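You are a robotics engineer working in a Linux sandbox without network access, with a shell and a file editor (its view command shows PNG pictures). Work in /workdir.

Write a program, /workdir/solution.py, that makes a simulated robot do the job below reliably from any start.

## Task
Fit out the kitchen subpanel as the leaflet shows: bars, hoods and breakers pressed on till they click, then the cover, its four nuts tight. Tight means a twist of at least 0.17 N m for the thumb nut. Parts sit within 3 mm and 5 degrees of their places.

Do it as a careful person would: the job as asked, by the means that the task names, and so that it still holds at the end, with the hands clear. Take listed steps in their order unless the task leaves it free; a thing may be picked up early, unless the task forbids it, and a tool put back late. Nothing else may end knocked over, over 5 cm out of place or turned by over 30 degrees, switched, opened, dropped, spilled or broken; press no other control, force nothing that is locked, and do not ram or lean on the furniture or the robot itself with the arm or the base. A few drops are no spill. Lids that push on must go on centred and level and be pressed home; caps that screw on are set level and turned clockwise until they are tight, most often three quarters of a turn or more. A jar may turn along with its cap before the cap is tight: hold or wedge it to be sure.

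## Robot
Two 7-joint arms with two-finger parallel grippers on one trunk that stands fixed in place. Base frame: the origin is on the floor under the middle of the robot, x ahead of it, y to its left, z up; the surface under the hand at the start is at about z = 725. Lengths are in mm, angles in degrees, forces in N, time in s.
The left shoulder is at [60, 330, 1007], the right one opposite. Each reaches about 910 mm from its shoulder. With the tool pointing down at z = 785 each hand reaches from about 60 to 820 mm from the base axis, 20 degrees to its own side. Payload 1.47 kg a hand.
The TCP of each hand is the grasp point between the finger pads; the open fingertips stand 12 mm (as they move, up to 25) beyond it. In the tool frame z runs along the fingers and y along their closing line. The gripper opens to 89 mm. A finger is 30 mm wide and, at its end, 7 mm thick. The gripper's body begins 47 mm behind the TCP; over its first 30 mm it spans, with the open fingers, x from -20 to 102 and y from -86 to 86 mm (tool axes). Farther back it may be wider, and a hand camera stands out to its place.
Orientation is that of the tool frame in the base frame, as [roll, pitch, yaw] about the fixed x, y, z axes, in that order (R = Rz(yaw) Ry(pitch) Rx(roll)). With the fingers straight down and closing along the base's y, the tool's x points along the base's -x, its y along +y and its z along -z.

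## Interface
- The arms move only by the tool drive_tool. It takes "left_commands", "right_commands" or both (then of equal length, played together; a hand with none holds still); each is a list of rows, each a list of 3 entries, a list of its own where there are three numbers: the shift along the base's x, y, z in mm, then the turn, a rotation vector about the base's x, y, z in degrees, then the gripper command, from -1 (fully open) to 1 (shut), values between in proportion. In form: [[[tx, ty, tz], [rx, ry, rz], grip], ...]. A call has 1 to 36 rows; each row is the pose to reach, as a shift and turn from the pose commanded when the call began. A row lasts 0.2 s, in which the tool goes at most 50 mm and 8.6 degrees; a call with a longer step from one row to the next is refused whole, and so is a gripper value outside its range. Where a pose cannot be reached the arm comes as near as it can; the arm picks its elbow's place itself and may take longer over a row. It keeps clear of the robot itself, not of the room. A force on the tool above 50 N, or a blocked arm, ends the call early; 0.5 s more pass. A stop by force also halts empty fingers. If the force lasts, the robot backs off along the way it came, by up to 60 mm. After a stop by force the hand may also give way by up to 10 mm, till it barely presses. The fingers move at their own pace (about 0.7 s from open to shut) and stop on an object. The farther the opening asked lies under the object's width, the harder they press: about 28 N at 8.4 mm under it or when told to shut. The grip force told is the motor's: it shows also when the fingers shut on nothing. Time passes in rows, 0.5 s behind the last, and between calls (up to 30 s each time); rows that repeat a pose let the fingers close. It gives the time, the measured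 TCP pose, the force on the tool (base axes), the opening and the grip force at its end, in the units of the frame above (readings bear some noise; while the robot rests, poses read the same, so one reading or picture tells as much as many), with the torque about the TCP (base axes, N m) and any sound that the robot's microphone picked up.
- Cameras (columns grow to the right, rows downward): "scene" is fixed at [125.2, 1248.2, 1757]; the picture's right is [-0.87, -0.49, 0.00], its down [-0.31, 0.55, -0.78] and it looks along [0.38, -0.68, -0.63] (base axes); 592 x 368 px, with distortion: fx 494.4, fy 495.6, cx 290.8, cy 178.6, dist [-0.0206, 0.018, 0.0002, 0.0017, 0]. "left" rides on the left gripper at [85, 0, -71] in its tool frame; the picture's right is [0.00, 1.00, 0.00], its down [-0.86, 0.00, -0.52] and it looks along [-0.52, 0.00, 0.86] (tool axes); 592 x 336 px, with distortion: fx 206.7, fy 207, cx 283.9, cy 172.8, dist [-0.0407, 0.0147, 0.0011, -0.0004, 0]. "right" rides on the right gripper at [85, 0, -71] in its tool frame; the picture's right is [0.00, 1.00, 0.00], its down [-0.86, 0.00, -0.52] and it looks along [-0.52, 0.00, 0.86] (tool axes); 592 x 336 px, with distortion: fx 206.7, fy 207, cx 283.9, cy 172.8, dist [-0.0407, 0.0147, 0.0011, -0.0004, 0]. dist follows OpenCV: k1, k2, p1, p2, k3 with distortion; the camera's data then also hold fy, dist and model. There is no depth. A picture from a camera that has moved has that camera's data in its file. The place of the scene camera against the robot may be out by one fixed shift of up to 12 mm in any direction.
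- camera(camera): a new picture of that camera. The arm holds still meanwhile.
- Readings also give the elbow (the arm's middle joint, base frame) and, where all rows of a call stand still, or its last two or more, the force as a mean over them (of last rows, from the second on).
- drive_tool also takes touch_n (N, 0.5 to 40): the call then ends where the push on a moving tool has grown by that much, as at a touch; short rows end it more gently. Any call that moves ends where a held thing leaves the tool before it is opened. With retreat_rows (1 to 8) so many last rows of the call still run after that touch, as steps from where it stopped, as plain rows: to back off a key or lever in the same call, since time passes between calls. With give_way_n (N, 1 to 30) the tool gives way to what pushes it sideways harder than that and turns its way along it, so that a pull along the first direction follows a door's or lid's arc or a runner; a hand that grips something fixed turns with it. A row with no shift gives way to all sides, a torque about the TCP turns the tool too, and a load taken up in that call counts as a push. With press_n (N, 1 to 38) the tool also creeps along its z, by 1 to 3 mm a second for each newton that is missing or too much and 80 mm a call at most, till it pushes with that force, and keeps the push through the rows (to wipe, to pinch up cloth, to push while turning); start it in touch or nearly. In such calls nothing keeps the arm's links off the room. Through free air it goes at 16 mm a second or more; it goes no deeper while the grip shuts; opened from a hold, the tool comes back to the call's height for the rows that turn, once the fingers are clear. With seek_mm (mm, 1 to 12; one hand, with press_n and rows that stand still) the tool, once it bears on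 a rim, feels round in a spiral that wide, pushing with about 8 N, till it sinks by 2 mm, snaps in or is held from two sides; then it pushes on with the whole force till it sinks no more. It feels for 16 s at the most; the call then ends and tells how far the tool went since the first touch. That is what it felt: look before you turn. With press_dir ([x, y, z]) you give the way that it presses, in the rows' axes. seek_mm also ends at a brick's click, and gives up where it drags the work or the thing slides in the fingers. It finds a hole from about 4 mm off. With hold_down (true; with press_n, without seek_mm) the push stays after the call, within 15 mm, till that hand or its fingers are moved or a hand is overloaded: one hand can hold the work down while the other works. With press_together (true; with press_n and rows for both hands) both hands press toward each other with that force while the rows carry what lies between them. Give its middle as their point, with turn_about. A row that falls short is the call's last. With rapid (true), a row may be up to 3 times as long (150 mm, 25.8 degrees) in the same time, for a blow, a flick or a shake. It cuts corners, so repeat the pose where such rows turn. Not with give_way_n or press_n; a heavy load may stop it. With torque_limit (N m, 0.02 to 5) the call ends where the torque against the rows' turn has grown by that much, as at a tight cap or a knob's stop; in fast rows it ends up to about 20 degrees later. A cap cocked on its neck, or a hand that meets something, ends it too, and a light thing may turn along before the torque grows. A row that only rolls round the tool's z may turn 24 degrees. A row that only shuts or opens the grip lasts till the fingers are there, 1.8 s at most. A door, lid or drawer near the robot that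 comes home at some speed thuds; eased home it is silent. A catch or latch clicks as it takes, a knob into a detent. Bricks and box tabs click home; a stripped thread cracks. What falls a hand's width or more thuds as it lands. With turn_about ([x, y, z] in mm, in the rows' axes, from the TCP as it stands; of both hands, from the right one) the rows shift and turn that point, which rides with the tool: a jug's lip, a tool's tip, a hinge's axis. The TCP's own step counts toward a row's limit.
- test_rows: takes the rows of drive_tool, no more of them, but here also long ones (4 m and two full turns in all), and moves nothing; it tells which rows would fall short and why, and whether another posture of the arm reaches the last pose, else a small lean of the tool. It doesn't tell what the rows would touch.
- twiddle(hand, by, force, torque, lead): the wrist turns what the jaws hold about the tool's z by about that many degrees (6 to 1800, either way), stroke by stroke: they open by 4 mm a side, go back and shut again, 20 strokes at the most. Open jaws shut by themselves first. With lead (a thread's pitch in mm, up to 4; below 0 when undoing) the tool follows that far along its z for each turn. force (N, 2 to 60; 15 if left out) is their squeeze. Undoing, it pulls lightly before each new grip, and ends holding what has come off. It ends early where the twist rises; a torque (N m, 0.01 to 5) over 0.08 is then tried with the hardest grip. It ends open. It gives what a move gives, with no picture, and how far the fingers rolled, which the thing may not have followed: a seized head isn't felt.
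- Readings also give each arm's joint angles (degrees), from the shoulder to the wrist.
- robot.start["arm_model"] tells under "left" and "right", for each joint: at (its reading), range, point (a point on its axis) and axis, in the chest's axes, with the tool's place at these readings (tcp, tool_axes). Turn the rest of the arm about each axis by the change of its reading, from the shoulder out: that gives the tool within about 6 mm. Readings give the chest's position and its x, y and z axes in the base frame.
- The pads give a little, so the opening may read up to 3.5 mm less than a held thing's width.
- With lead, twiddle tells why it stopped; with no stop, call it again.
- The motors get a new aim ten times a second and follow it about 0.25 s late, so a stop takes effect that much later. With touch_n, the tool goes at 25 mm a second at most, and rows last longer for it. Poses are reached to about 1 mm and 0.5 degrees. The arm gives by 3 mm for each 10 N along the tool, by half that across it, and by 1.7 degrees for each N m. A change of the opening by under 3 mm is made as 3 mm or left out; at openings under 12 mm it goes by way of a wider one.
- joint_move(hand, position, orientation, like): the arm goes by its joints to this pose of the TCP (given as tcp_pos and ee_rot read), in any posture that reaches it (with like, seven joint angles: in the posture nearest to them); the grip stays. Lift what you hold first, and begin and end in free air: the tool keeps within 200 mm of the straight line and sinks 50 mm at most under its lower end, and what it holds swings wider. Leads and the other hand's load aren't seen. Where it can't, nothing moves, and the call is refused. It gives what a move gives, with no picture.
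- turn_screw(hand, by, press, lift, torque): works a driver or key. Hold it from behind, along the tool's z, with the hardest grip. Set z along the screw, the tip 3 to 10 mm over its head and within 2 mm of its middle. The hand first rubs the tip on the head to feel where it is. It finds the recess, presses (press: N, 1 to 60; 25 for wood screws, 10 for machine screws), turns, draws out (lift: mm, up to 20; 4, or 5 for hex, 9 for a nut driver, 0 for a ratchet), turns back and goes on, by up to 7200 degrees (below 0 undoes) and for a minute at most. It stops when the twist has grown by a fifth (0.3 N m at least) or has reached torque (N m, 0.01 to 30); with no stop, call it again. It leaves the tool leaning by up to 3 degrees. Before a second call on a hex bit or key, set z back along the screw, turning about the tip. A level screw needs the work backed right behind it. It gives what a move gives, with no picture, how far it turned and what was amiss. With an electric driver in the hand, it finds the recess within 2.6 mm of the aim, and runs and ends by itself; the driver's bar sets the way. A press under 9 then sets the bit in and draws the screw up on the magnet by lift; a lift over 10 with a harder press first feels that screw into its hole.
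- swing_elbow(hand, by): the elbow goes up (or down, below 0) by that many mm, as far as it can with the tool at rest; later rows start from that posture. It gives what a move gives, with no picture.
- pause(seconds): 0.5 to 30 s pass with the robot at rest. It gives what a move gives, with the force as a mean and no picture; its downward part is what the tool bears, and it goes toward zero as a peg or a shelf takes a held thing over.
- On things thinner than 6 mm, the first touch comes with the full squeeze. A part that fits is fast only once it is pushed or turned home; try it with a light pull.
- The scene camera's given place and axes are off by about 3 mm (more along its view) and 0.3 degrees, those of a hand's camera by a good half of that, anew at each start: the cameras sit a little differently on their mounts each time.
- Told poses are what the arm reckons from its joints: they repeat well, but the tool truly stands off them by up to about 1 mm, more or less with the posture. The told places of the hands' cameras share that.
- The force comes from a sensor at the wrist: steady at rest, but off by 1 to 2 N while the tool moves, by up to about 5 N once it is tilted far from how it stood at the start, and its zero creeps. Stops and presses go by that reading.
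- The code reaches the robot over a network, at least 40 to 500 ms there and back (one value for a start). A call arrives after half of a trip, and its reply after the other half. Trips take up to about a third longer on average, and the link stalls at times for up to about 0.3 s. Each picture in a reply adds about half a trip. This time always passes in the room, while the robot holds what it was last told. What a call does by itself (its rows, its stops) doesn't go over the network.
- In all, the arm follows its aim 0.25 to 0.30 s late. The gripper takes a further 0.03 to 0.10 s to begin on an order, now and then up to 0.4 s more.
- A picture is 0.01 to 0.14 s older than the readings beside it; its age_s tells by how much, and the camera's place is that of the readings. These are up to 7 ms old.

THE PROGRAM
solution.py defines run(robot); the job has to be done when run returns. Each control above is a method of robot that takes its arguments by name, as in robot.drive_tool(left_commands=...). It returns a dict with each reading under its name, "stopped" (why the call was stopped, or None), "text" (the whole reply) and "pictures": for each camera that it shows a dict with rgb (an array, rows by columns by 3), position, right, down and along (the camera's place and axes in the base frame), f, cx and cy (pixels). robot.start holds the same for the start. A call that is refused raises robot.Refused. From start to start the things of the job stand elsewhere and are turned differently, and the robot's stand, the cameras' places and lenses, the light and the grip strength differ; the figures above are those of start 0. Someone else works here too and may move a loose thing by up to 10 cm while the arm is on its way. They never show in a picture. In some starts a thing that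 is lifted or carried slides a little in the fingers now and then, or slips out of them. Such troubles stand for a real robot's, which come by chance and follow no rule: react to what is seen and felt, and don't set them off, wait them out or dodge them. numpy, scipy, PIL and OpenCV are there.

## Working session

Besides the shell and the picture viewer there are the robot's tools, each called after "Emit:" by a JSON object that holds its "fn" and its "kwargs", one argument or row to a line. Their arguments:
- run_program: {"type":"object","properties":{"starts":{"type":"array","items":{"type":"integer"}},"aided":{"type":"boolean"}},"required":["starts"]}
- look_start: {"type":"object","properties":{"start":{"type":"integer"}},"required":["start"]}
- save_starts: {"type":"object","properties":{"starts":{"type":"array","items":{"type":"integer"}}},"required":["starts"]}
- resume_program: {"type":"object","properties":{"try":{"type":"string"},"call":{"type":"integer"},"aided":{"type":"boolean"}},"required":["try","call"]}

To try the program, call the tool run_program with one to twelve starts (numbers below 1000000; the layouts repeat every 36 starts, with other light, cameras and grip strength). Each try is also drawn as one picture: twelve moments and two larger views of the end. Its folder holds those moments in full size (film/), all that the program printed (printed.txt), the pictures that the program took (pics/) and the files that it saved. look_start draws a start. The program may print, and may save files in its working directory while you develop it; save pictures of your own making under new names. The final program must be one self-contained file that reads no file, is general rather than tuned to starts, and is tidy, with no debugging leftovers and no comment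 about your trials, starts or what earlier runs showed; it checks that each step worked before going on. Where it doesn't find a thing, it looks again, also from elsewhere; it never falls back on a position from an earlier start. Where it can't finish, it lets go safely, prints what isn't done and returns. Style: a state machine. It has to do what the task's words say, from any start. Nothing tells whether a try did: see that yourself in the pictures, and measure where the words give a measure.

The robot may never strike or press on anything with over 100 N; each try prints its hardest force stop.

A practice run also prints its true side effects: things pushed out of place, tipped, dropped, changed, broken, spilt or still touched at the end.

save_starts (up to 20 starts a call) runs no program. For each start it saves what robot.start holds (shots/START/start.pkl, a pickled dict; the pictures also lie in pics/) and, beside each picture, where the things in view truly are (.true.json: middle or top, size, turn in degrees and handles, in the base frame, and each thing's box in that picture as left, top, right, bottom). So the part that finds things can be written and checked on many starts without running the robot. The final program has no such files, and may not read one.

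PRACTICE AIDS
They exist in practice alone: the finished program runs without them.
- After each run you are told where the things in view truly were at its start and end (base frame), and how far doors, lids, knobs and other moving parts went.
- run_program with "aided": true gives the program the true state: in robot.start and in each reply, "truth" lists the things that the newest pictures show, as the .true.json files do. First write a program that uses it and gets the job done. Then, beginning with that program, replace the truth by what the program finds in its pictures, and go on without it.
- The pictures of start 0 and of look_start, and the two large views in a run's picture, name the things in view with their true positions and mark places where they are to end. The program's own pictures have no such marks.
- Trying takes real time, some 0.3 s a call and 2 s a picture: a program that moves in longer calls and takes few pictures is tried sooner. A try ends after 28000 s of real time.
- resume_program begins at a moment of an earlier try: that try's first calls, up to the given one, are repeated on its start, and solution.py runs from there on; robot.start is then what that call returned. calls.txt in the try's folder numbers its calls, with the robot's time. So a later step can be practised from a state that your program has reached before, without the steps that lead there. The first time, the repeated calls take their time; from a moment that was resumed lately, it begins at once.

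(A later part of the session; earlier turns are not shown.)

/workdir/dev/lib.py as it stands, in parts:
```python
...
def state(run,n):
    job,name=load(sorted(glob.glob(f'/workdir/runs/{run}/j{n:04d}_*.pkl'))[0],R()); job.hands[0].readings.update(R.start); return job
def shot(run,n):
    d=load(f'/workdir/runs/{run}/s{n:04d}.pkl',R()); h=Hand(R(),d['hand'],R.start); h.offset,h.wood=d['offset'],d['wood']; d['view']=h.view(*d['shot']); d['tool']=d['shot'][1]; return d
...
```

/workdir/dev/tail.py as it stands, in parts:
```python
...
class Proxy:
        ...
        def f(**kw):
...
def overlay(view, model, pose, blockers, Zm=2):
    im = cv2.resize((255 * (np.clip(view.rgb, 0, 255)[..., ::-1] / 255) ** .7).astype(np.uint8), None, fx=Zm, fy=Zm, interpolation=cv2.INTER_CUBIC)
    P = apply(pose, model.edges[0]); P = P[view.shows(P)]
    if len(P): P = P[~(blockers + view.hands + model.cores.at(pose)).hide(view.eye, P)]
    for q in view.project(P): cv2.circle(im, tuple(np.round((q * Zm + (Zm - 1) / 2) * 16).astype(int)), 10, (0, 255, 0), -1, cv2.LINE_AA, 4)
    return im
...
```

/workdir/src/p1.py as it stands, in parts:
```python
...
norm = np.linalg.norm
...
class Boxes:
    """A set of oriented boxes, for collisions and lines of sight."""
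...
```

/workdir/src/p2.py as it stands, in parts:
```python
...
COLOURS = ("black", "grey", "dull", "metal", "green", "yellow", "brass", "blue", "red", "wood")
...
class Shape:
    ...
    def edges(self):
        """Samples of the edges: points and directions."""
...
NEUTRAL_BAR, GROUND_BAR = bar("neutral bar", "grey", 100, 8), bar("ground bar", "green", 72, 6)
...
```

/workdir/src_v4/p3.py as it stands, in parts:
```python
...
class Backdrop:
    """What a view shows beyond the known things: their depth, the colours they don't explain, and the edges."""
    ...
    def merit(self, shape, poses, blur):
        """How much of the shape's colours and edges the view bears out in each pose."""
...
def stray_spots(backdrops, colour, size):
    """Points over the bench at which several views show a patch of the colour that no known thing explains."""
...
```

```bash
cd /workdir && ls runs/027_start119 | head -30; cat runs/027_start119/printed.txt | head -40; grep -E "^(PLAN|strays|!!|   stray)" runs/027_start119/log.txt | cut -c1-220 | head -60
```

```text
a0029_neutral.jpg
a0032_neutral.jpg
calls.txt
f0088_neutral.jpg
f0149_neutral.jpg
f0210_neutral.jpg
f0271_neutral.jpg
f0332_neutral.jpg
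f0393_neutral.jpg
f0454_neutral.jpg
f0515_neutral.jpg
f0576_neutral.jpg
film
film.png
j0000_survey.pkl
j0024_choose.pkl
j0027_pick.pkl
j0032_insert.pkl
j0033_recover.pkl
j0035_survey.pkl
j0076_search.pkl
j0088_choose.pkl
j0090_fish.pkl
j0096_recover.pkl
j0096_survey.pkl
j0137_search.pkl
j0149_choose.pkl
j0151_fish.pkl
j0157_recover.pkl
j0157_survey.pkl
33 Setback in insert: the neutral bar slipped out
96 Setback in fish: the fallen neutral bar doesn't come out
157 Setback in fish: the fallen neutral bar doesn't come out
218 Setback in fish: the fallen neutral bar doesn't come out
279 Setback in fish: the fallen neutral bar doesn't come out
340 Setback in fish: the fallen neutral bar doesn't come out
401 Setback in fish: the fallen neutral bar doesn't come out
462 Setback in fish: the fallen neutral bar doesn't come out
523 Setback in fish: the fallen neutral bar doesn't come out
584 Setback in fish: the fallen neutral bar doesn't come out
584 Not done: neutral bar, ground bar, hood, hood, double breaker, ground fault breaker, ground fault breaker, single breaker, single breaker, single brea
left: 16 t 1271.1 real 1405
PLAN neutral bar left cost 6.4 w10 at [489.8 168.  765.4] tilt 0 up [0. 0. 1.] -> (-55, 53, 34) [708.9 315.1 799.4] tilt 0 up [0. 0. 1.]
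!! Setback in insert: the neutral bar slipped out
   stray neutral bar merit 1.29 [741.5 202.5 826.2] err 
strays [('neutral bar', array([ 57.7,  85.6, 101.2]), array([741.5, 202.5, 826.2]), array([-0.3, -0.9,  0.2]))] missing 0
PLAN neutral bar left cost 16.9 w36 at [738.6 168.  834.9] tilt 15 up [-0.3 -0.9  0.2] -> None [426.7 -61.2 753.8] tilt 7 up [-0. -1.  0.]
!! Setback in fish: the fallen neutral bar doesn't come out
   stray neutral bar merit 1.24 [742.7 181.7 820.4] err 
strays [('neutral bar', array([78.5, 86.7, 95.4]), array([742.7, 181.7, 820.4]), array([-0.4, -0.9,  0.2]))] missing 0
PLAN neutral bar left cost 17.1 w24 at [733.7 156.7 838.2] tilt 21 up [-0.4 -0.9  0.2] -> None [464.8 -88.2 761. ] tilt 12 up [ 0. -1.  0.]
!! Setback in fish: the fallen neutral bar doesn't come out
   stray neutral bar merit 1.34 [735.8 195.5 821.4] err 
strays [('neutral bar', array([64.9, 80.1, 96.4]), array([735.8, 195.5, 821.4]), array([-0.6,  0.2, -0.7]))] missing 0
PLAN neutral bar left cost 14.5 w22 at [734.8 201.2 842.6] tilt 15 up [-0.6  0.2 -0.7] -> None [439.8 -77.2 780. ] tilt 33 up [-0.5  0.6 -0.6]
!! Setback in fish: the fallen neutral bar doesn't come out
   stray neutral bar merit 1.40 [743.3 200.5 817.7] err 
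strays [('neutral bar', array([59.5, 87.3, 92.7]), array([743.3, 200.5, 817.7]), array([-0.6, -0.8,  0.2]))] missing 0
PLAN neutral bar left cost 16.5 w38 at [732.7 221.8 844.9] tilt 34 up [-0.6 -0.8  0.2] -> None [445.4 -44.1 754.4] tilt 4 up [-0.1 -1.   0. ]
!! Setback in fish: the fallen neutral bar doesn't come out
   stray neutral bar merit 1.28 [742.  196.4 823.9] err 
strays [('neutral bar', array([63.8, 85.9, 98.9]), array([742. , 196.4, 823.9]), array([-0.2, -0.9,  0.2]))] missing 0
PLAN neutral bar left cost 16.7 w20 at [729.2 189.9 845.8] tilt 34 up [-0.2 -0.9  0.2] -> None [446.5 -80.1 759.2] tilt 16 up [ 0. -1.  0.]
!! Setback in fish: the fallen neutral bar doesn't come out
   stray neutral bar merit 1.41 [743.5 188.7 816.5] err 
strays [('neutral bar', array([71.4, 87.6, 91.5]), array([743.5, 188.7, 816.5]), array([-0.5, -0.8,  0.2]))] missing 0
PLAN neutral bar left cost 17.7 w36 at [732.1 206.  848.9] tilt 34 up [-0.5 -0.8  0.2] -> None [445.5 -45.1 758.7] tilt 9 up [-0.1 -1.   0. ]
!! Setback in fish: the fallen neutral bar doesn't come out
   stray neutral bar merit 1.48 [693.8 199.6 812.3] err 
strays [('neutral bar', array([60.7, 37.9, 87.3]), array([693.8, 199.6, 812.3]), array([-0.6,  0.7,  0.2]))] missing 0
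PLAN neutral bar left cost 18.3 w32 at [705.7 225.  850.9] tilt 21 up [-0.6  0.7  0.2] -> None [493.9 -84.6 766.7] tilt 10 up [-0.2  1.   0.1]
!! Setback in fish: the fallen neutral bar doesn't come out
   stray neutral bar merit 1.42 [693.1 208.3 814.1] err 
strays [('neutral bar', array([51.7, 37.1, 89.1]), array([693.1, 208.3, 814.1]), array([-0.7,  0.7,  0.2]))] missing 0
PLAN neutral bar left cost 17.3 w28 at [699.3 234.8 857.1] tilt 15 up [-0.7  0.7  0.2] -> None [491.3 -55.1 772.7] tilt 42 up [-0.3  1.   0.1]
!! Setback in fish: the fallen neutral bar doesn't come out
   stray neutral bar merit 1.25 [741.8 212.6 825. ] err 
strays [('neutral bar', array([ 47.6,  85.8, 100. ]), array([741.8, 212.6, 825. ]), array([-0.6,  0.7,  0.2]))] missing 0
PLAN neutral bar left cost 16.7 w36 at [731.  194.9 857.2] tilt 34 up [-0.6  0.7  0.2] -> None [421.1 -68.6 764.4] tilt 11 up [-0.2  1.   0.1]
!! Setback in fish: the fallen neutral bar doesn't come out
!! Not done: neutral bar, ground bar, hood, hood, double breaker, ground fault breaker, ground fault breaker, single breaker, single breaker, single breaker, single breaker, cover, nut, nut, nut, nut
```

View /workdir/runs/027_start119/f0088_neutral.jpg

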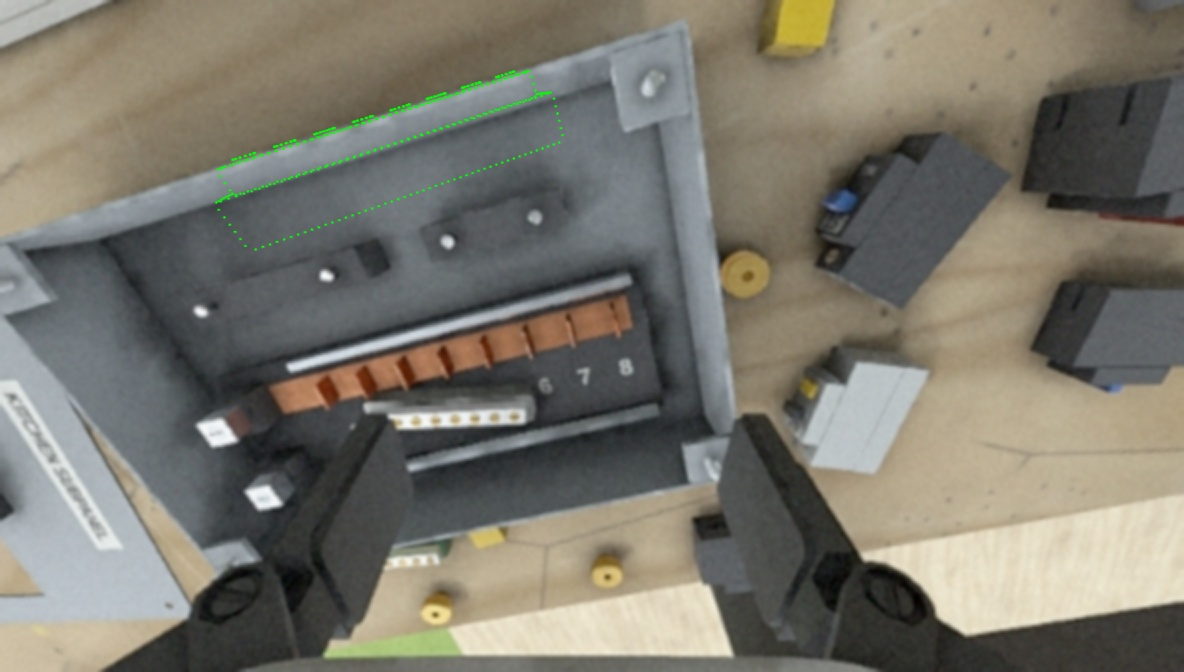

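```bash
cd /workdir && cat dev/lib.py; ls runs/027_start119/pics | sed -n 1,50p | tr '\n' ' '; ls dev
```

```text
import sys,glob,pickle,time
exec(''.join(open(f'/workdir/src/p{k}.py').read() for k in range(1,7))+open('/workdir/dev/tail.py').read())
class R:
    Refused=KeyError
    start={'chest position':[0,0,1007.],'left_tcp_pos':[400,580,940],'right_tcp_pos':[400,-500,940],'left_ee_rot':[180,0,0],'right_ee_rot':[180,0,0],'left_opening':50,'right_opening':50}
    def test_rows(s,**k): return {}
Job.park=lambda s,h:None
def state(run,n):
    job,name=load(sorted(glob.glob(f'/workdir/runs/{run}/j{n:04d}_*.pkl'))[0],R()); job.hands[0].readings.update(R.start); return job
def shot(run,n):
    d=load(f'/workdir/runs/{run}/s{n:04d}.pkl',R()); h=Hand(R(),d['hand'],R.start); h.offset,h.wood=d['offset'],d['wood']; d['view']=h.view(*d['shot']); d['tool']=d['shot'][1]; return d
def gam(v): return (255*(np.clip(v.rgb,0,255)[...,::-1]/255)**.7).astype(np.uint8)
def crop(v,c,n=70,z=3,im=None):
    return cv2.resize(cv2.getRectSubPix(gam(v),(n,n),tuple(map(float,v.project(np.array(c,float))))),None,fx=z,fy=z,interpolation=cv2.INTER_CUBIC)
000_left.json 000_left.png 000_right.json 000_right.png 000_scene.json 000_scene.png 005_right.json 005_right.png 007_right.json 007_right.png 010_right.json 010_right.png 012_right.json 012_right.png 017_left.json 017_left.png 020_left.json 020_left.png 022_left.json 022_left.png 025_left.json 025_left.png 027_left.json 027_left.png 030_left.json 030_left.png 037_left.json 037_left.png 041_left.json 041_left.png 050_right.json 050_right.png 052_right.json 052_right.png 055_right.json 055_right.png 057_right.json 057_right.png 062_left.json 062_left.png 065_left.json 065_left.png 067_left.json 067_left.png 070_left.json 070_left.png 072_left.json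 072_left.png 075_left.json 075_left.png alldet.sh
arm32.py
base.py
build.py
col.py
det36.py
e1.py
e2.py
e3.py
ed.py
errs.py
ev.sh
fing.py
fing2.py
fitdims.py
flip.py
flip2.py
geo.py
ik.py
kin.py
lg.sh
lib.py
mont.py
nuts.py
pushes.py
sheet.py
sim.py
small.py
strays.py
stuck.py
sum.sh
tail.py
tdet.py
tf.py
tf2.py
tfp.py
tg.py
truth.py
ts.py
tse.py
tsm.py
tsv.py
x1.py
x2.py
x3.py
x4.py
x5.py
xc.py
y1.py
y2.py
y3.py
y4.py
y5.py
y6.py
```

```bash
cd /workdir && cat dev/strays.py; cat dev/y4.py; grep -l "   stray" runs/*/log.txt | tr '\n' ' '; grep -h -c "   stray" runs/*/log.txt | sort | uniq -c
```

```text
exec(open('/workdir/dev/lib.py').read())
def case(run,n):
    d=load(f'/workdir/runs/{run}/stray{n:04d}.pkl',R()); job=d['job']; s=job.panel.shape; job.panel.shape=Shape('enclosure','black',ENCLOSURE.solids+s.solids[len(ENCLOSURE.solids):],12)
    fs=[int(f[-8:-4]) for f in sorted(glob.glob(f'/workdir/runs/{run}/s0*.pkl'))]; D=[shot(run,k) for k in [k for k in fs if k<=n][-6:]]
    T={(t['name'],tuple(t['centre'])):t for x in D for t in x['truth']}
    inside=[t for t in T.values() if (np.abs(apply(inverse(job.panel.pose),t['centre'])[:2])<(170,115)).all() and t['name']!='subpanel enclosure']
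    return job,d['strays'],[x['view'] for x in D],inside
CASES=[(f.split('/')[-2],int(f[-8:-4])) for f in sorted(glob.glob('/workdir/runs/019_*/stray*.pkl'))]

def which(robot):
    return min(range(36), key=lambda s: norm(np.subtract(pickle.load(open(f'/workdir/shots/{s}/start.pkl', 'rb'))['left_tcp_pos'], robot.start['left_tcp_pos'])))
def experiment(job, state):
    s = which(job.hands[0].robot); rng = np.random.default_rng(s + SEED)
    S = [x for st in STEPS for x in st]
    order = SETS[s % 4]; job.steps = [[S[k]] for k in order]; done = set(); print('start', s, order)
    _insert = Job.insert
    def insert(job):
        hand = job.holder; part = hand.load; key = len(job.steps)
        if key in done: return _insert(job)
        done.add(key)
        off = (rng.uniform(-60, 60), rng.uniform(-90, 20), 0) if part.shape is COVER else (rng.uniform(-140, 140), rng.uniform(-85, 85), 0)
        at = apply(job.panel.pose, off)
        tool = job.panel.pose @ job.plan.goal @ hand.grasp.pose
        tool = shift(at - apply(job.panel.pose, job.plan.seat)) @ tool @ spin(rng.uniform(-25, 25))
        while np.isinf(hand.strain(tool)): tool = shift(unit(hand.shoulder - at) * (X + Y) * 10) @ tool
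        job.hover(hand, tool); hand.set_fingers(hand.grasp.width + 20)
        raise Setback(f'DROP {part.shape.name} {np.array(off)}')
    Job.insert = insert
    return state
SEED = 0
SETS = [[0, 1, 2], [4, 5, 7], [11, 12, 13], [3, 2, 1]]
runs/020_start12/log.txt runs/020_start14/log.txt runs/020_start15/log.txt runs/020_start17/log.txt runs/021_start102/log.txt runs/021_start103/log.txt runs/021_start106/log.txt runs/025_start117/log.txt runs/027_start119/log.txt      79 0
      2 1
      1 13
      1 2
      1 24
      1 4
      1 6
      1 85
      1 9
```

```bash
cd /workdir && grep -H "   stray" runs/*/log.txt | grep -v 027_start119 | cut -c1-150; ls runs/027_start119/*.json runs/027_start119/*.txt; du -sh runs; df -h /workdir | tail -1
```

```text
runs/020_start12/log.txt:   stray neutral bar merit 1.75 [750.4 195.5 739.5] err 
runs/020_start12/log.txt:   stray neutral bar merit 1.65 [750.9 196.4 745. ] err 
runs/020_start12/log.txt:   stray neutral bar merit 1.75 [749.3 195.8 740.5] err [-0.7  1.8  0.5]
runs/020_start12/log.txt:   stray neutral bar merit 1.61 [751.5 196.8 739.6] err 
runs/020_start12/log.txt:   stray neutral bar merit 1.59 [750.9 194.9 746.7] err 
runs/020_start12/log.txt:   stray neutral bar merit 1.56 [751.6 195.6 741. ] err 
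runs/020_start12/log.txt:   stray neutral bar merit 1.65 [751.8 195.  740.3] err 
runs/020_start12/log.txt:   stray neutral bar merit 1.60 [752.4 193.  740.2] err [-0.6  1.   0.2]
runs/020_start12/log.txt:   stray neutral bar merit 1.61 [753.3 194.3 739.7] err [ 0.3  1.3 -0.3]
runs/020_start12/log.txt:   stray neutral bar merit 1.47 [753.8 194.1 740.6] err 
runs/020_start12/log.txt:   stray neutral bar merit 1.32 [754.2 184.8 747.9] err [0.2 0.8 7.9]
runs/020_start12/log.txt:   stray neutral bar merit 1.52 [754.7 187.8 740.1] err [0.7 3.8 0.1]
runs/020_start12/log.txt:   stray neutral bar merit 1.19 [754.  174.7 751.2] err [-1.  -5.3 11.2]
runs/020_start12/log.txt:   stray neutral bar merit 1.57 [754.3 180.5 741.2] err [-0.7  0.5  1.2]
runs/020_start12/log.txt:   stray neutral bar merit 1.27 [754.2 174.4 752.3] err 
runs/020_start12/log.txt:   stray neutral bar merit 1.28 [754.9 179.6 749.9] err 
runs/020_start12/log.txt:   stray neutral bar merit 1.35 [754.3 179.9 742.2] err 
runs/020_start12/log.txt:   stray neutral bar merit 1.54 [754.  180.3 741. ] err [-1.   1.3  1. ]
runs/020_start12/log.txt:   stray neutral bar merit 1.42 [754.5 180.7 739.7] err [-0.5  2.7 -0.3]
runs/020_start12/log.txt:   stray neutral bar merit 1.31 [755.1 176.9 738.5] err [ 0.1  3.9 -1.5]
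runs/020_start12/log.txt:   stray neutral bar merit 1.27 [753.2 172.3 756.5] err [-1.8 -0.7 16.5]
runs/020_start12/log.txt:   stray neutral bar merit 1.39 [753.9 171.7 745.1] err [-1.1 -1.3  5.1]
runs/020_start12/log.txt:   stray neutral bar merit 1.68 [755.1 173.  739.7] err 
runs/020_start12/log.txt:   stray neutral bar merit 1.56 [754.6 172.2 742.3] err [-0.4  0.2  2.3]
runs/020_start14/log.txt:   stray neutral bar merit 1.38 [665.7 223.4 786.2] err [194.7 243.4  52.2]
runs/020_start14/log.txt:   stray single breaker merit 0.13 [606.2 225.  797.1] err [122.2  96.   60.1]
runs/020_start14/log.txt:   stray cover merit 0.43 [597.9 235.7 801.8] err [ 3.9 11.7 -0.2]
runs/020_start14/log.txt:   stray nut merit 0.52 [521.8 204.  743.4] err [22.8 -6.  10.4]
runs/020_start14/log.txt:   stray neutral bar merit 1.43 [516.2 196.9 794.6] err [ 45.2 216.9  60.6]
runs/020_start14/log.txt:   stray single breaker merit 0.28 [565.9 253.5 801.8] err [ 81.9 124.5  64.8]
runs/020_start14/log.txt:   stray cover merit 0.82 [596.5 236.3 803. ] err [ 2.5 12.3  1. ]
runs/020_start14/log.txt:   stray nut merit 0.59 [514.2 206.9 743.2] err [15.2 -3.1 10.2]
runs/020_start14/log.txt:   stray neutral bar merit 1.43 [665.7 223.8 788.4] err [194.7 243.8  54.4]
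runs/020_start14/log.txt:   stray single breaker merit 0.15 [609.5 218.5 789.3] err [125.5  89.5  52.3]
runs/020_start14/log.txt:   stray cover merit 0.43 [597.7 235.9 801.2] err [ 3.7 11.9 -0.8]
runs/020_start14/log.txt:   stray neutral bar merit 1.43 [516.2 196.8 794.3] err [ 45.2 216.8  60.3]
runs/020_start14/log.txt:   stray single breaker merit 0.30 [565.3 251.5 799.9] err [ 81.3 122.5  62.9]
runs/020_start14/log.txt:   stray cover merit 0.70 [595.  225.4 800.3] err [ 1.   1.4 -1.7]
runs/020_start14/log.txt:   stray neutral bar merit 1.36 [663.1 217.4 787.9] err [192.1 237.4  53.9]
runs/020_start14/log.txt:   stray single breaker merit 0.16 [612.7 227.3 788.6] err [128.7  98.3  51.6]
runs/020_start14/log.txt:   stray cover merit 0.80 [594.7 224.2 802.8] err [0.7 0.2 0.8]
runs/020_start14/log.txt:   stray neutral bar merit 1.35 [477.3  -5.1 750.2] err [ 6.3 14.9 16.2]
runs/020_start14/log.txt:   stray cover merit 0.58 [601.3 247.2 807. ] err [ 7.3 23.2  5. ]
runs/020_start14/log.txt:   stray neutral bar merit 1.44 [666.5 224.5 785.3] err [195.5 244.5  51.3]
runs/020_start14/log.txt:   stray single breaker merit 0.18 [602.3 216.1 788.7] err [118.3  87.1  51.7]
runs/020_start14/log.txt:   stray cover merit 0.62 [598.2 224.4 802.6] err [4.2 0.4 0.6]
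runs/020_start14/log.txt:   stray nut merit 0.60 [504.  210.3 741.5] err [5.  0.3 8.5]
runs/020_start14/log.txt:   stray neutral bar merit 1.43 [476.3 -11.1 741.4] err [5.3 8.9 7.4]
runs/020_start14/log.txt:   stray cover merit 1.20 [593.6 224.5 802.9] err [-0.4  0.5  0.9]
runs/020_start14/log.txt:   stray nut merit 0.58 [515.3 206.8 746.6] err [16.3 -3.2 13.6]
runs/020_start14/log.txt:   stray single breaker merit 0.19 [611.7 221.8 792. ] err [127.7  92.8  55. ]
runs/020_start14/log.txt:   stray cover merit 0.45 [599.6 235.1 798.6] err [ 3.6 11.1 -3.4]
runs/020_start14/log.txt:   stray single breaker merit 0.10 [582.3 224.2 796.4] err [98.3 95.2 59.4]
runs/020_start14/log.txt:   stray cover merit 1.16 [597.4 226.3 802.1] err [1.4 2.3 0.1]
runs/020_start14/log.txt:   stray single breaker merit 0.16 [608.2 224.6 791.4] err [124.2  95.6  54.4]
runs/020_start14/log.txt:   stray cover merit 0.50 [599.4 234.8 797.2] err [ 2.4  9.8 -4.8]
runs/020_start14/log.txt:   stray single breaker merit 0.16 [555.1 196.8 812.2] err [71.1 67.8 75.2]
runs/020_start14/log.txt:   stray cover merit 0.90 [597.7 229.6 802.6] err [0.7 4.6 0.6]
runs/020_start14/log.txt:   stray single breaker merit 0.23 [613.8 223.4 787.8] err [129.8  94.4  50.8]
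runs/020_start14/log.txt:   stray cover merit 0.59 [599.1 233.5 798. ] err [ 2.1  8.5 -4. ]
runs/020_start14/log.txt:   stray single breaker merit 0.24 [558.2 185.7 805.8] err [74.2 56.7 68.8]
runs/020_start14/log.txt:   stray cover merit 1.05 [598.  227.4 803.3] err [1.  2.4 1.3]
runs/020_start14/log.txt:   stray single breaker merit 0.18 [606.7 217.3 781.1] err [122.7  88.3  44.1]
runs/020_start14/log.txt:   stray cover merit 0.87 [606.2 253.9 803.3] err [ 8.2 27.9  1.3]
runs/020_start14/log.txt:   stray single breaker merit 0.05 [490.5 137.3 760.5] err [ 6.5  8.3 23.5]
runs/020_start14/log.txt:   stray cover merit 0.65 [603.6 237.3 810.1] err [ 5.6 11.3  8.1]
runs/020_start14/log.txt:   stray neutral bar merit 1.41 [673.4 232.9 785.4] err [202.4 252.9  51.4]
runs/020_start14/log.txt:   stray single breaker merit 0.22 [610.1 227.7 781.1] err [126.1  98.7  44.1]
runs/020_start14/log.txt:   stray cover merit 0.85 [600.8 230.4 800.4] err [ 1.8  5.4 -1.6]
runs/020_start14/log.txt:   stray neutral bar merit 1.56 [474.7 -15.1 740.7] err [3.7 4.9 6.7]
runs/020_start14/log.txt:   stray single breaker merit 0.10 [609.4  67.7 765.4] err [14.4 67.7 28.4]
runs/020_start14/log.txt:   stray cover merit 0.80 [601.6 227.2 810.1] err [2.6 2.2 8.1]
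runs/020_start14/log.txt:   stray neutral bar merit 1.42 [673.3 231.  780.5] err [202.3 252.   46.5]
runs/020_start14/log.txt:   stray single breaker merit 0.20 [613.4 223.6 789.5] err [129.4  94.6  52.5]
runs/020_start14/log.txt:   stray cover merit 0.92 [600.  225.4 803.3] err [1.  0.4 1.3]
runs/020_start14/log.txt:   stray neutral bar merit 1.42 [477.3 -10.7 742. ] err [ 6.3 10.3  8. ]
runs/020_start14/log.txt:   stray single breaker merit 0.02 [483.1  89.8 752.4] err [ -0.9 -39.2  15.4]
runs/020_start14/log.txt:   stray cover merit 0.77 [605.3 245.9 807.5] err [ 6.3 20.9  5.5]
runs/020_start14/log.txt:   stray neutral bar merit 1.43 [671.2 224.5 785. ] err [200.2 245.5  51. ]
runs/020_start14/log.txt:   stray single breaker merit 0.21 [614.5 224.3 789. ] err [130.5  95.3  52. ]
runs/020_start14/log.txt:   stray cover merit 0.90 [599.5 225.5 802.3] err [0.5 0.5 0.3]
runs/020_start14/log.txt:   stray neutral bar merit 1.46 [474.9 -13.3 743.2] err [3.9 7.7 9.2]
runs/020_start14/log.txt:   stray single breaker merit 0.13 [411.8 134.2 837.6] err [-72.2   5.2 100.6]
runs/020_start14/log.txt:   stray cover merit 0.87 [600.6 231.7 802.6] err [1.6 6.7 0.6]
runs/020_start14/log.txt:   stray neutral bar merit 1.45 [669.1 217.2 785.7] err [197.1 237.2  51.7]
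runs/020_start14/log.txt:   stray single breaker merit 0.19 [615.6 225.7 787.8] err [131.6  96.7  50.8]
runs/020_start14/log.txt:   stray cover merit 0.76 [600.3 225.6 802.9] err [1.3 0.6 0.9]
runs/020_start14/log.txt:   stray neutral bar merit 1.41 [476.4 -12.3 739.7] err [4.4 7.7 5.7]
runs/020_start14/log.txt:   stray single breaker merit 0.01 [494.   83.5 751.6] err [ 10.  -45.5  14.6]
runs/020_start14/log.txt:   stray cover merit 0.70 [607.5 258.7 804.2] err [ 8.5 33.7  2.2]
runs/020_start14/log.txt:   stray cover merit 0.84 [604.3 222.4 801. ] err [ 1.3  0.4 -1. ]
runs/020_start14/log.txt:   stray cover merit 1.01 [604.3 227.4 802.5] err [1.3 5.4 0.5]
runs/020_start14/log.txt:   stray single breaker merit 0.21 [620.7 218.7 786.9] err [136.7  89.7  49.9]
runs/020_start14/log.txt:   stray cover merit 1.02 [608.3 217.3 800.5] err [ 1.3  0.3 -1.5]
runs/020_start14/log.txt:   stray single breaker merit 0.39 [484.2 129.5 739.4] err [0.2 0.5 2.4]
runs/020_start14/log.txt:   stray cover merit 0.97 [608.5 221.6 805.1] err [1.5 4.6 3.1]
runs/020_start14/log.txt:   stray cover merit 0.85 [611.4 212.7 799.2] err [ 0.4 -0.3 -2.8]
runs/020_start14/log.txt:   stray cover merit 0.77 [613.3 221.5 801.4] err [ 2.3  8.5 -0.6]
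runs/020_start14/log.txt:   stray cover merit 0.77 [619.2 209.6 808.1] err [4.2 1.6 6.1]
runs/020_start14/log.txt:   stray cover merit 0.92 [613.4 206.5 803.6] err [-1.6 -1.5  1.6]
runs/020_start14/log.txt:   stray nut merit 1.12 [498.6 209.7 738.1] err [-0.4 -0.3  5.1]
runs/020_start14/log.txt:   stray cover merit 0.71 [625.5 246.5 802.4] err [ 9.5 38.5  0.4]
runs/020_start14/log.txt:   stray cover merit 0.47 [614.2 208.4 801.7] err [-1.8  0.4 -0.3]
runs/020_start14/log.txt:   stray cover merit 0.71 [620.  226.  808.1] err [ 5.  19.   6.1]
runs/020_start14/log.txt:   stray cover merit 0.94 [614.9 206.5 804.2] err [-0.1 -0.5  2.2]
runs/020_start14/log.txt:   stray nut merit 1.21 [497.  210.4 736.6] err [-2.   0.4  3.6]
runs/020_start14/log.txt:   stray cover merit 0.80 [620.  223.  805.6] err [ 5.  16.   3.6]
runs/020_start14/log.txt:   stray cover merit 0.60 [661.5 194.1 802.5] err [ 46.5 -12.9   0.5]
runs/020_start14/log.txt:   stray nut merit 0.80 [506.8 212.1 744.6] err [-3.2  3.1 11.6]
runs/020_start15/log.txt:   stray hood merit 1.56 [799.5  34.1 740.1] err [0.5 0.1 0.1]
runs/020_start15/log.txt:   stray hood merit 1.24 [791.3 294.  739.8] err [-0.7  1.   1.8]
runs/020_start15/log.txt:   stray hood merit 1.51 [802.3 290.1 740.7] err [-0.7  1.1  2.7]
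runs/020_start15/log.txt:   stray hood merit 1.32 [814.4 294.8 738.7] err [-0.6  1.8  0.7]
runs/020_start15/log.txt:   stray hood merit 1.30 [814.4 293.6 739.2] err [-0.6  1.6  1.2]
runs/020_start15/log.txt:   stray hood merit 1.29 [814.8 293.8 738.7] err [-0.2  1.8  0.7]
runs/020_start15/log.txt:   stray nut merit 1.29 [814.2 292.6 747.5] err [263.2 -67.4  14.5]
runs/020_start15/log.txt:   stray hood merit 1.44 [812.4 290.  738.1] err [-0.6  2.   0.1]
runs/020_start15/log.txt:   stray hood merit 1.29 [812.4 289.3 739.3] err [-0.6  1.3  1.3]
runs/020_start15/log.txt:   stray hood merit 1.40 [815.6 288.6 738.6] err [-0.4  2.6  0.6]
runs/020_start15/log.txt:   stray hood merit 1.30 [815.2 288.3 739. ] err [-0.8  2.3  1. ]
runs/020_start15/log.txt:   stray hood merit 1.33 [820.1 281.5 737.6] err [-0.9  2.5 -0.4]
runs/020_start15/log.txt:   stray nut merit 1.39 [821.8 289.  747. ] err [270.8 -71.   14. ]
runs/020_start17/log.txt:   stray double breaker merit 0.75 [609.   89.2 779.2] err [-3.  -1.8 -0.8]
runs/020_start17/log.txt:   stray double breaker merit 0.77 [607.6  89.4 779.7] err [-4.4 -1.6 -0.3]
runs/020_start17/log.txt:   stray single breaker merit 0.97 [696.2 211.  801. ] err [-0.8 -1.  -1. ]
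runs/020_start17/log.txt:   stray single breaker merit 0.99 [696.2 211.6 800.2] err [-0.8 -0.4 -1.8]
runs/020_start17/log.txt:   stray single breaker merit 0.83 [696.2 164.1 771.3] err [-0.8 -0.9 -1.7]
runs/020_start17/log.txt:   stray single breaker merit 0.83 [696.3 163.9 771.9] err [-0.7 -1.1 -1.1]
runs/021_start102/log.txt:   stray nut merit 1.99 [691.  109.3 798.7] err 
runs/021_start102/log.txt:   stray nut merit 1.90 [750.1 353.7 805.8] err 
runs/021_start103/log.txt:   stray single breaker merit 1.26 [628.9 154.  783.1] err 
runs/021_start106/log.txt:   stray ground bar merit 2.19 [706.2 110.5 746.9] err 
runs/021_start106/log.txt:   stray ground bar merit 2.40 [706.6 112.  744.3] err 
runs/021_start106/log.txt:   stray ground bar merit 2.04 [706.4 114.7 749.7] err 
runs/021_start106/log.txt:   stray ground bar merit 1.94 [705.3 110.9 738.5] err 
runs/025_start117/log.txt:   stray single breaker merit 1.61 [509.4 -43.8 773.5] err 
runs/027_start119/calls.txt
runs/027_start119/log.txt
runs/027_start119/printed.txt
12G	runs
/dev/vda        252G   14G   68G  18% /ls: cannot access 'runs/027_start119/*.json': No such file or directory
```

```bash
cd /workdir && export OMP_NUM_THREADS=1 OPENBLAS_NUM_THREADS=1 && ls runs/027_start119/s00*.pkl | tr '\n' ' ' && cat > dev/z1.py <<'E'
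exec(open('/workdir/dev/lib.py').read())
run='027_start119'
job=state(run,76); j2=state(run,88)
fs=[int(f[-8:-4]) for f in sorted(glob.glob(f'/workdir/runs/{run}/s0*.pkl'))]
V=[shot(run,k)['view'] for k in [k for k in fs if k<=88][-6:]]
known=[t for t in job.things if t.pose is not None]
B=[Backdrop(v,known) for v in V]
bad=[t for t in j2.loose if t.astray][0].pose
print([round(float(b.merit(NEUTRAL_BAR,bad[None],0.5)[0]),2) for b in B])
sh=NEUTRAL_BAR
points, _, colours, _ = sh.skin
print('spots',stray_spots(B,'grey',norm(points.std(0))))
ims=[]
for b in B:
    g=b.colours[COLOURS.index('grey')]
    e=np.hypot(*np.moveaxis(b.edges[0.5],-1,0))
    ims.append(np.hstack([overlay(b.view,sh,bad,Boxes(),1),np.dstack([(g+1)*127]*3).astype(np.uint8),np.dstack([e*255]*3).astype(np.uint8)]))
cv2.imwrite('/tmp/a.jpg',np.vstack(ims[:4]))
E
python3 dev/z1.py
```

```text
runs/027_start119/s0004.pkl runs/027_start119/s0006.pkl runs/027_start119/s0008.pkl runs/027_start119/s0010.pkl runs/027_start119/s0014.pkl runs/027_start119/s0016.pkl runs/027_start119/s0018.pkl runs/027_start119/s0020.pkl runs/027_start119/s0022.pkl runs/027_start119/s0024.pkl runs/027_start119/s0029.pkl runs/027_start119/s0032.pkl runs/027_start119/s0039.pkl runs/027_start119/s0041.pkl runs/027_start119/s0043.pkl runs/027_start119/s0045.pkl runs/027_start119/s0049.pkl runs/027_start119/s0051.pkl runs/027_start119/s0053.pkl runs/027_start119/s0055.pkl runs/027_start119/s0057.pkl runs/027_start119/s0059.pkl runs/027_start119/s0063.pkl runs/027_start119/s0065.pkl runs/027_start119/s0067.pkl runs/027_start119/s0069.pkl runs/027_start119/s0072.pkl runs/027_start119/s0074.pkl runs/027_start119/s0076.pkl runs/027_start119/s0078.pkl runs/027_start119/s0080.pkl runs/027_start119/s0082.pkl runs/027_start119/s0084.pkl runs/027_start119/s0086.pkl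 runs/027_start119/s0088.pkl [0.0, 0.0, 0.0, 1.37, 1.16, 0.57]
spots [array([688.3, 134.5, 737. ]), array([723.9, 197. , 853. ]), array([717.4, 142.7, 817. ])]
```

View /tmp/a.jpg

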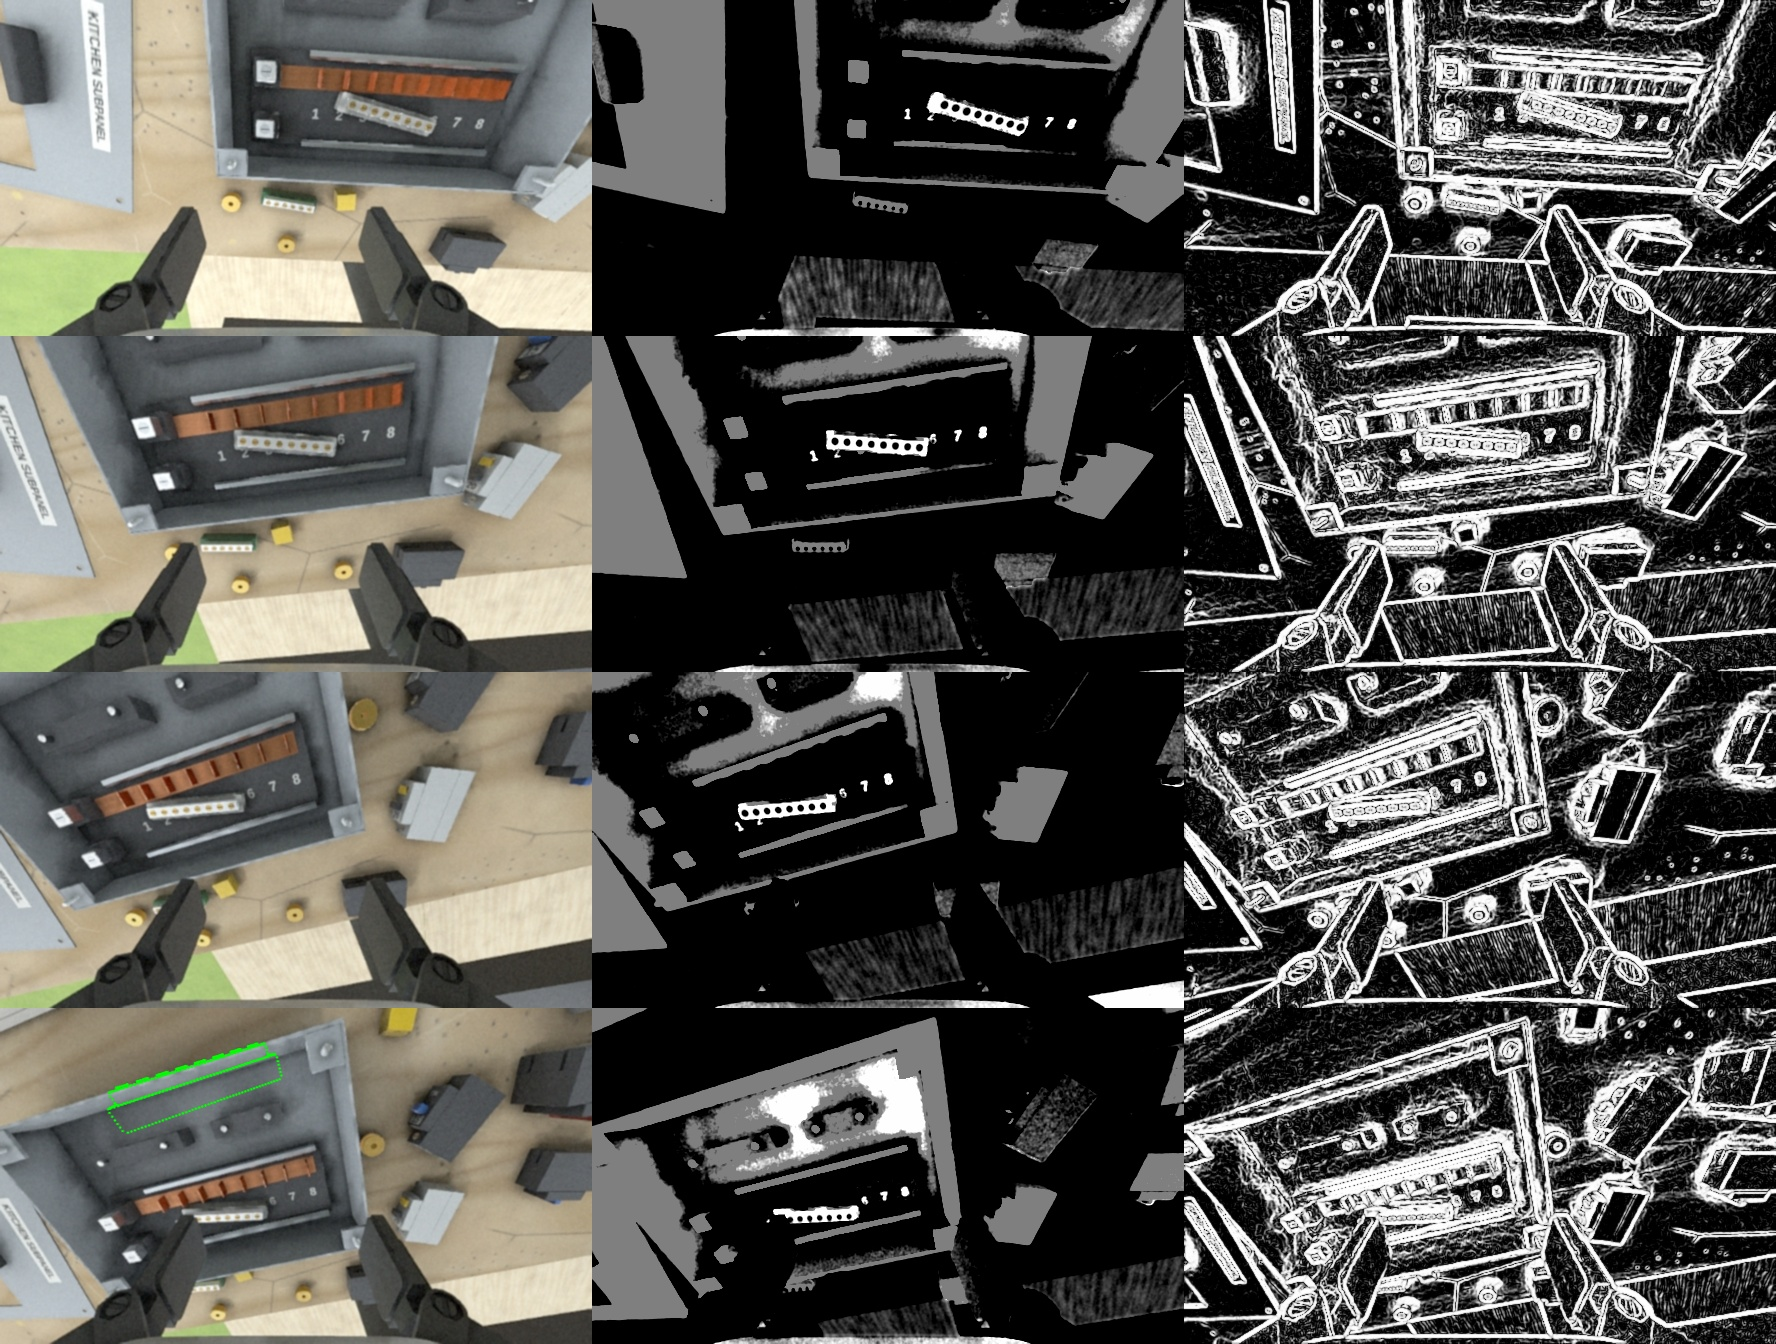

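```bash
cd /workdir && export OMP_NUM_THREADS=1 OPENBLAS_NUM_THREADS=1 && cp -r src src_v5 && sed -n '/^== 32 /,/^== 35/p' runs/027_start119/log.txt | cut -c1-200; for r in 020_start12 020_start14 020_start15 020_start17 021_start102 021_start103 021_start106 025_start117; do echo $r $(ls runs/$r/ | grep search | head -8); done; ls runs/019_*/stray*.pkl | wc -l; cat dev/ts.py | head -30
```

```text
== 32 insert real 133 cpu 18
33 t74 l drive17  [660.1 283.3 860.1] F [ 0.2  0.5 -0.5] T [-0.04, 0.02, 0.01] o 0.0 q [-14, 33, 23, 91, -14, 58, -74] stopped in row 14 (left hand): the held thing left the tool; the commanded pose i
!! Setback in insert: the neutral bar slipped out
== 33 recover real 137 cpu 18
34 t75 l drive1  [660.3 283.5 859.6] F [ 0.  -0.1 -0.4] T [0.01, -0.01, 0.01] o 0.0 q [-14, 33, 23, 91, -14, 57, -74] 
35 t77 l drive1  [660.3 283.5 859.7] F [ 0.   0.  -0.3] T [0.0, -0.01, 0.01] o 22.1 q [-14, 33, 23, 91, -14, 57, -74] 
== 35 survey real 138 cpu 18
020_start12 j0121_search.pkl j0181_search.pkl j0241_search.pkl j0301_search.pkl j0361_search.pkl j0420_search.pkl j0480_search.pkl j0540_search.pkl
020_start14 j0101_search.pkl j0174_search.pkl j0247_search.pkl j0320_search.pkl j0392_search.pkl j0464_search.pkl j0536_search.pkl j0608_search.pkl
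020_start15 j0109_search.pkl j0264_search.pkl j0350_search.pkl j0456_search.pkl j0516_search.pkl j0578_search.pkl j0640_search.pkl j0700_search.pkl
020_start17 j0089_search.pkl j0298_search.pkl j0371_search.pkl
021_start102 j0771_search.pkl j1026_search.pkl
021_start103 j0415_search.pkl
021_start106 j0234_search.pkl j0293_search.pkl j0354_search.pkl j0416_search.pkl
025_start117 j0586_search.pkl
22
exec(open('/workdir/dev/strays.py').read())
sel=[CASES[int(a)] for a in sys.argv[2:]]; ims=[]
for run,n in sel:
    job,S,V,T=case(run,n); t0=time.time(); shape=S[-1]
    known=[t for t in job.things if t.pose is not None]
    B=[Backdrop(v,known) for v in V]; t1=time.time()
    merit,pose=find_stray(shape,B,boxes_of(known))
    if pose is None: print(run,n,shape.name,'NONE'); continue
    c=apply(pose,shape.middle); th=[t for t in T if t['name']==TRUE.get(shape.name,shape.name)]
    t=min(th,key=lambda t:norm(c-t['centre'])) if th else None
    print(CASES.index((run,n)),run[4:],n,shape.name,f'merit {merit:.2f} {t1-t0:.0f}+{time.time()-t1:.0f}s',c-t['centre'] if t else 'no truth',f'tilt {np.degrees(np.arccos(pose[2,2])):.0f}',t and t['tilt'],f'gap {shape.boxes.gap(pose,boxes_of(known))[0]:.1f}',flush=True)
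    pickle.dump(pose,open(f'/tmp/stray_{run}_{n}.pkl','wb'))
    v=min(V,key=lambda v:norm(v.project(c)-(296,130))); im=overlay(v,shape,pose,boxes_of(known,'cores'))
    ims.append(cv2.getRectSubPix(im,(300,300),tuple(map(float,v.project(c)*2))))
ims+=[np.zeros((300,300,3),np.uint8)]*(-len(ims)%4)
cv2.imwrite(f'/workdir/v/{sys.argv[1]}.png',np.vstack([np.hstack(ims[k:k+4]) for k in range(0,len(ims),4)]))
```

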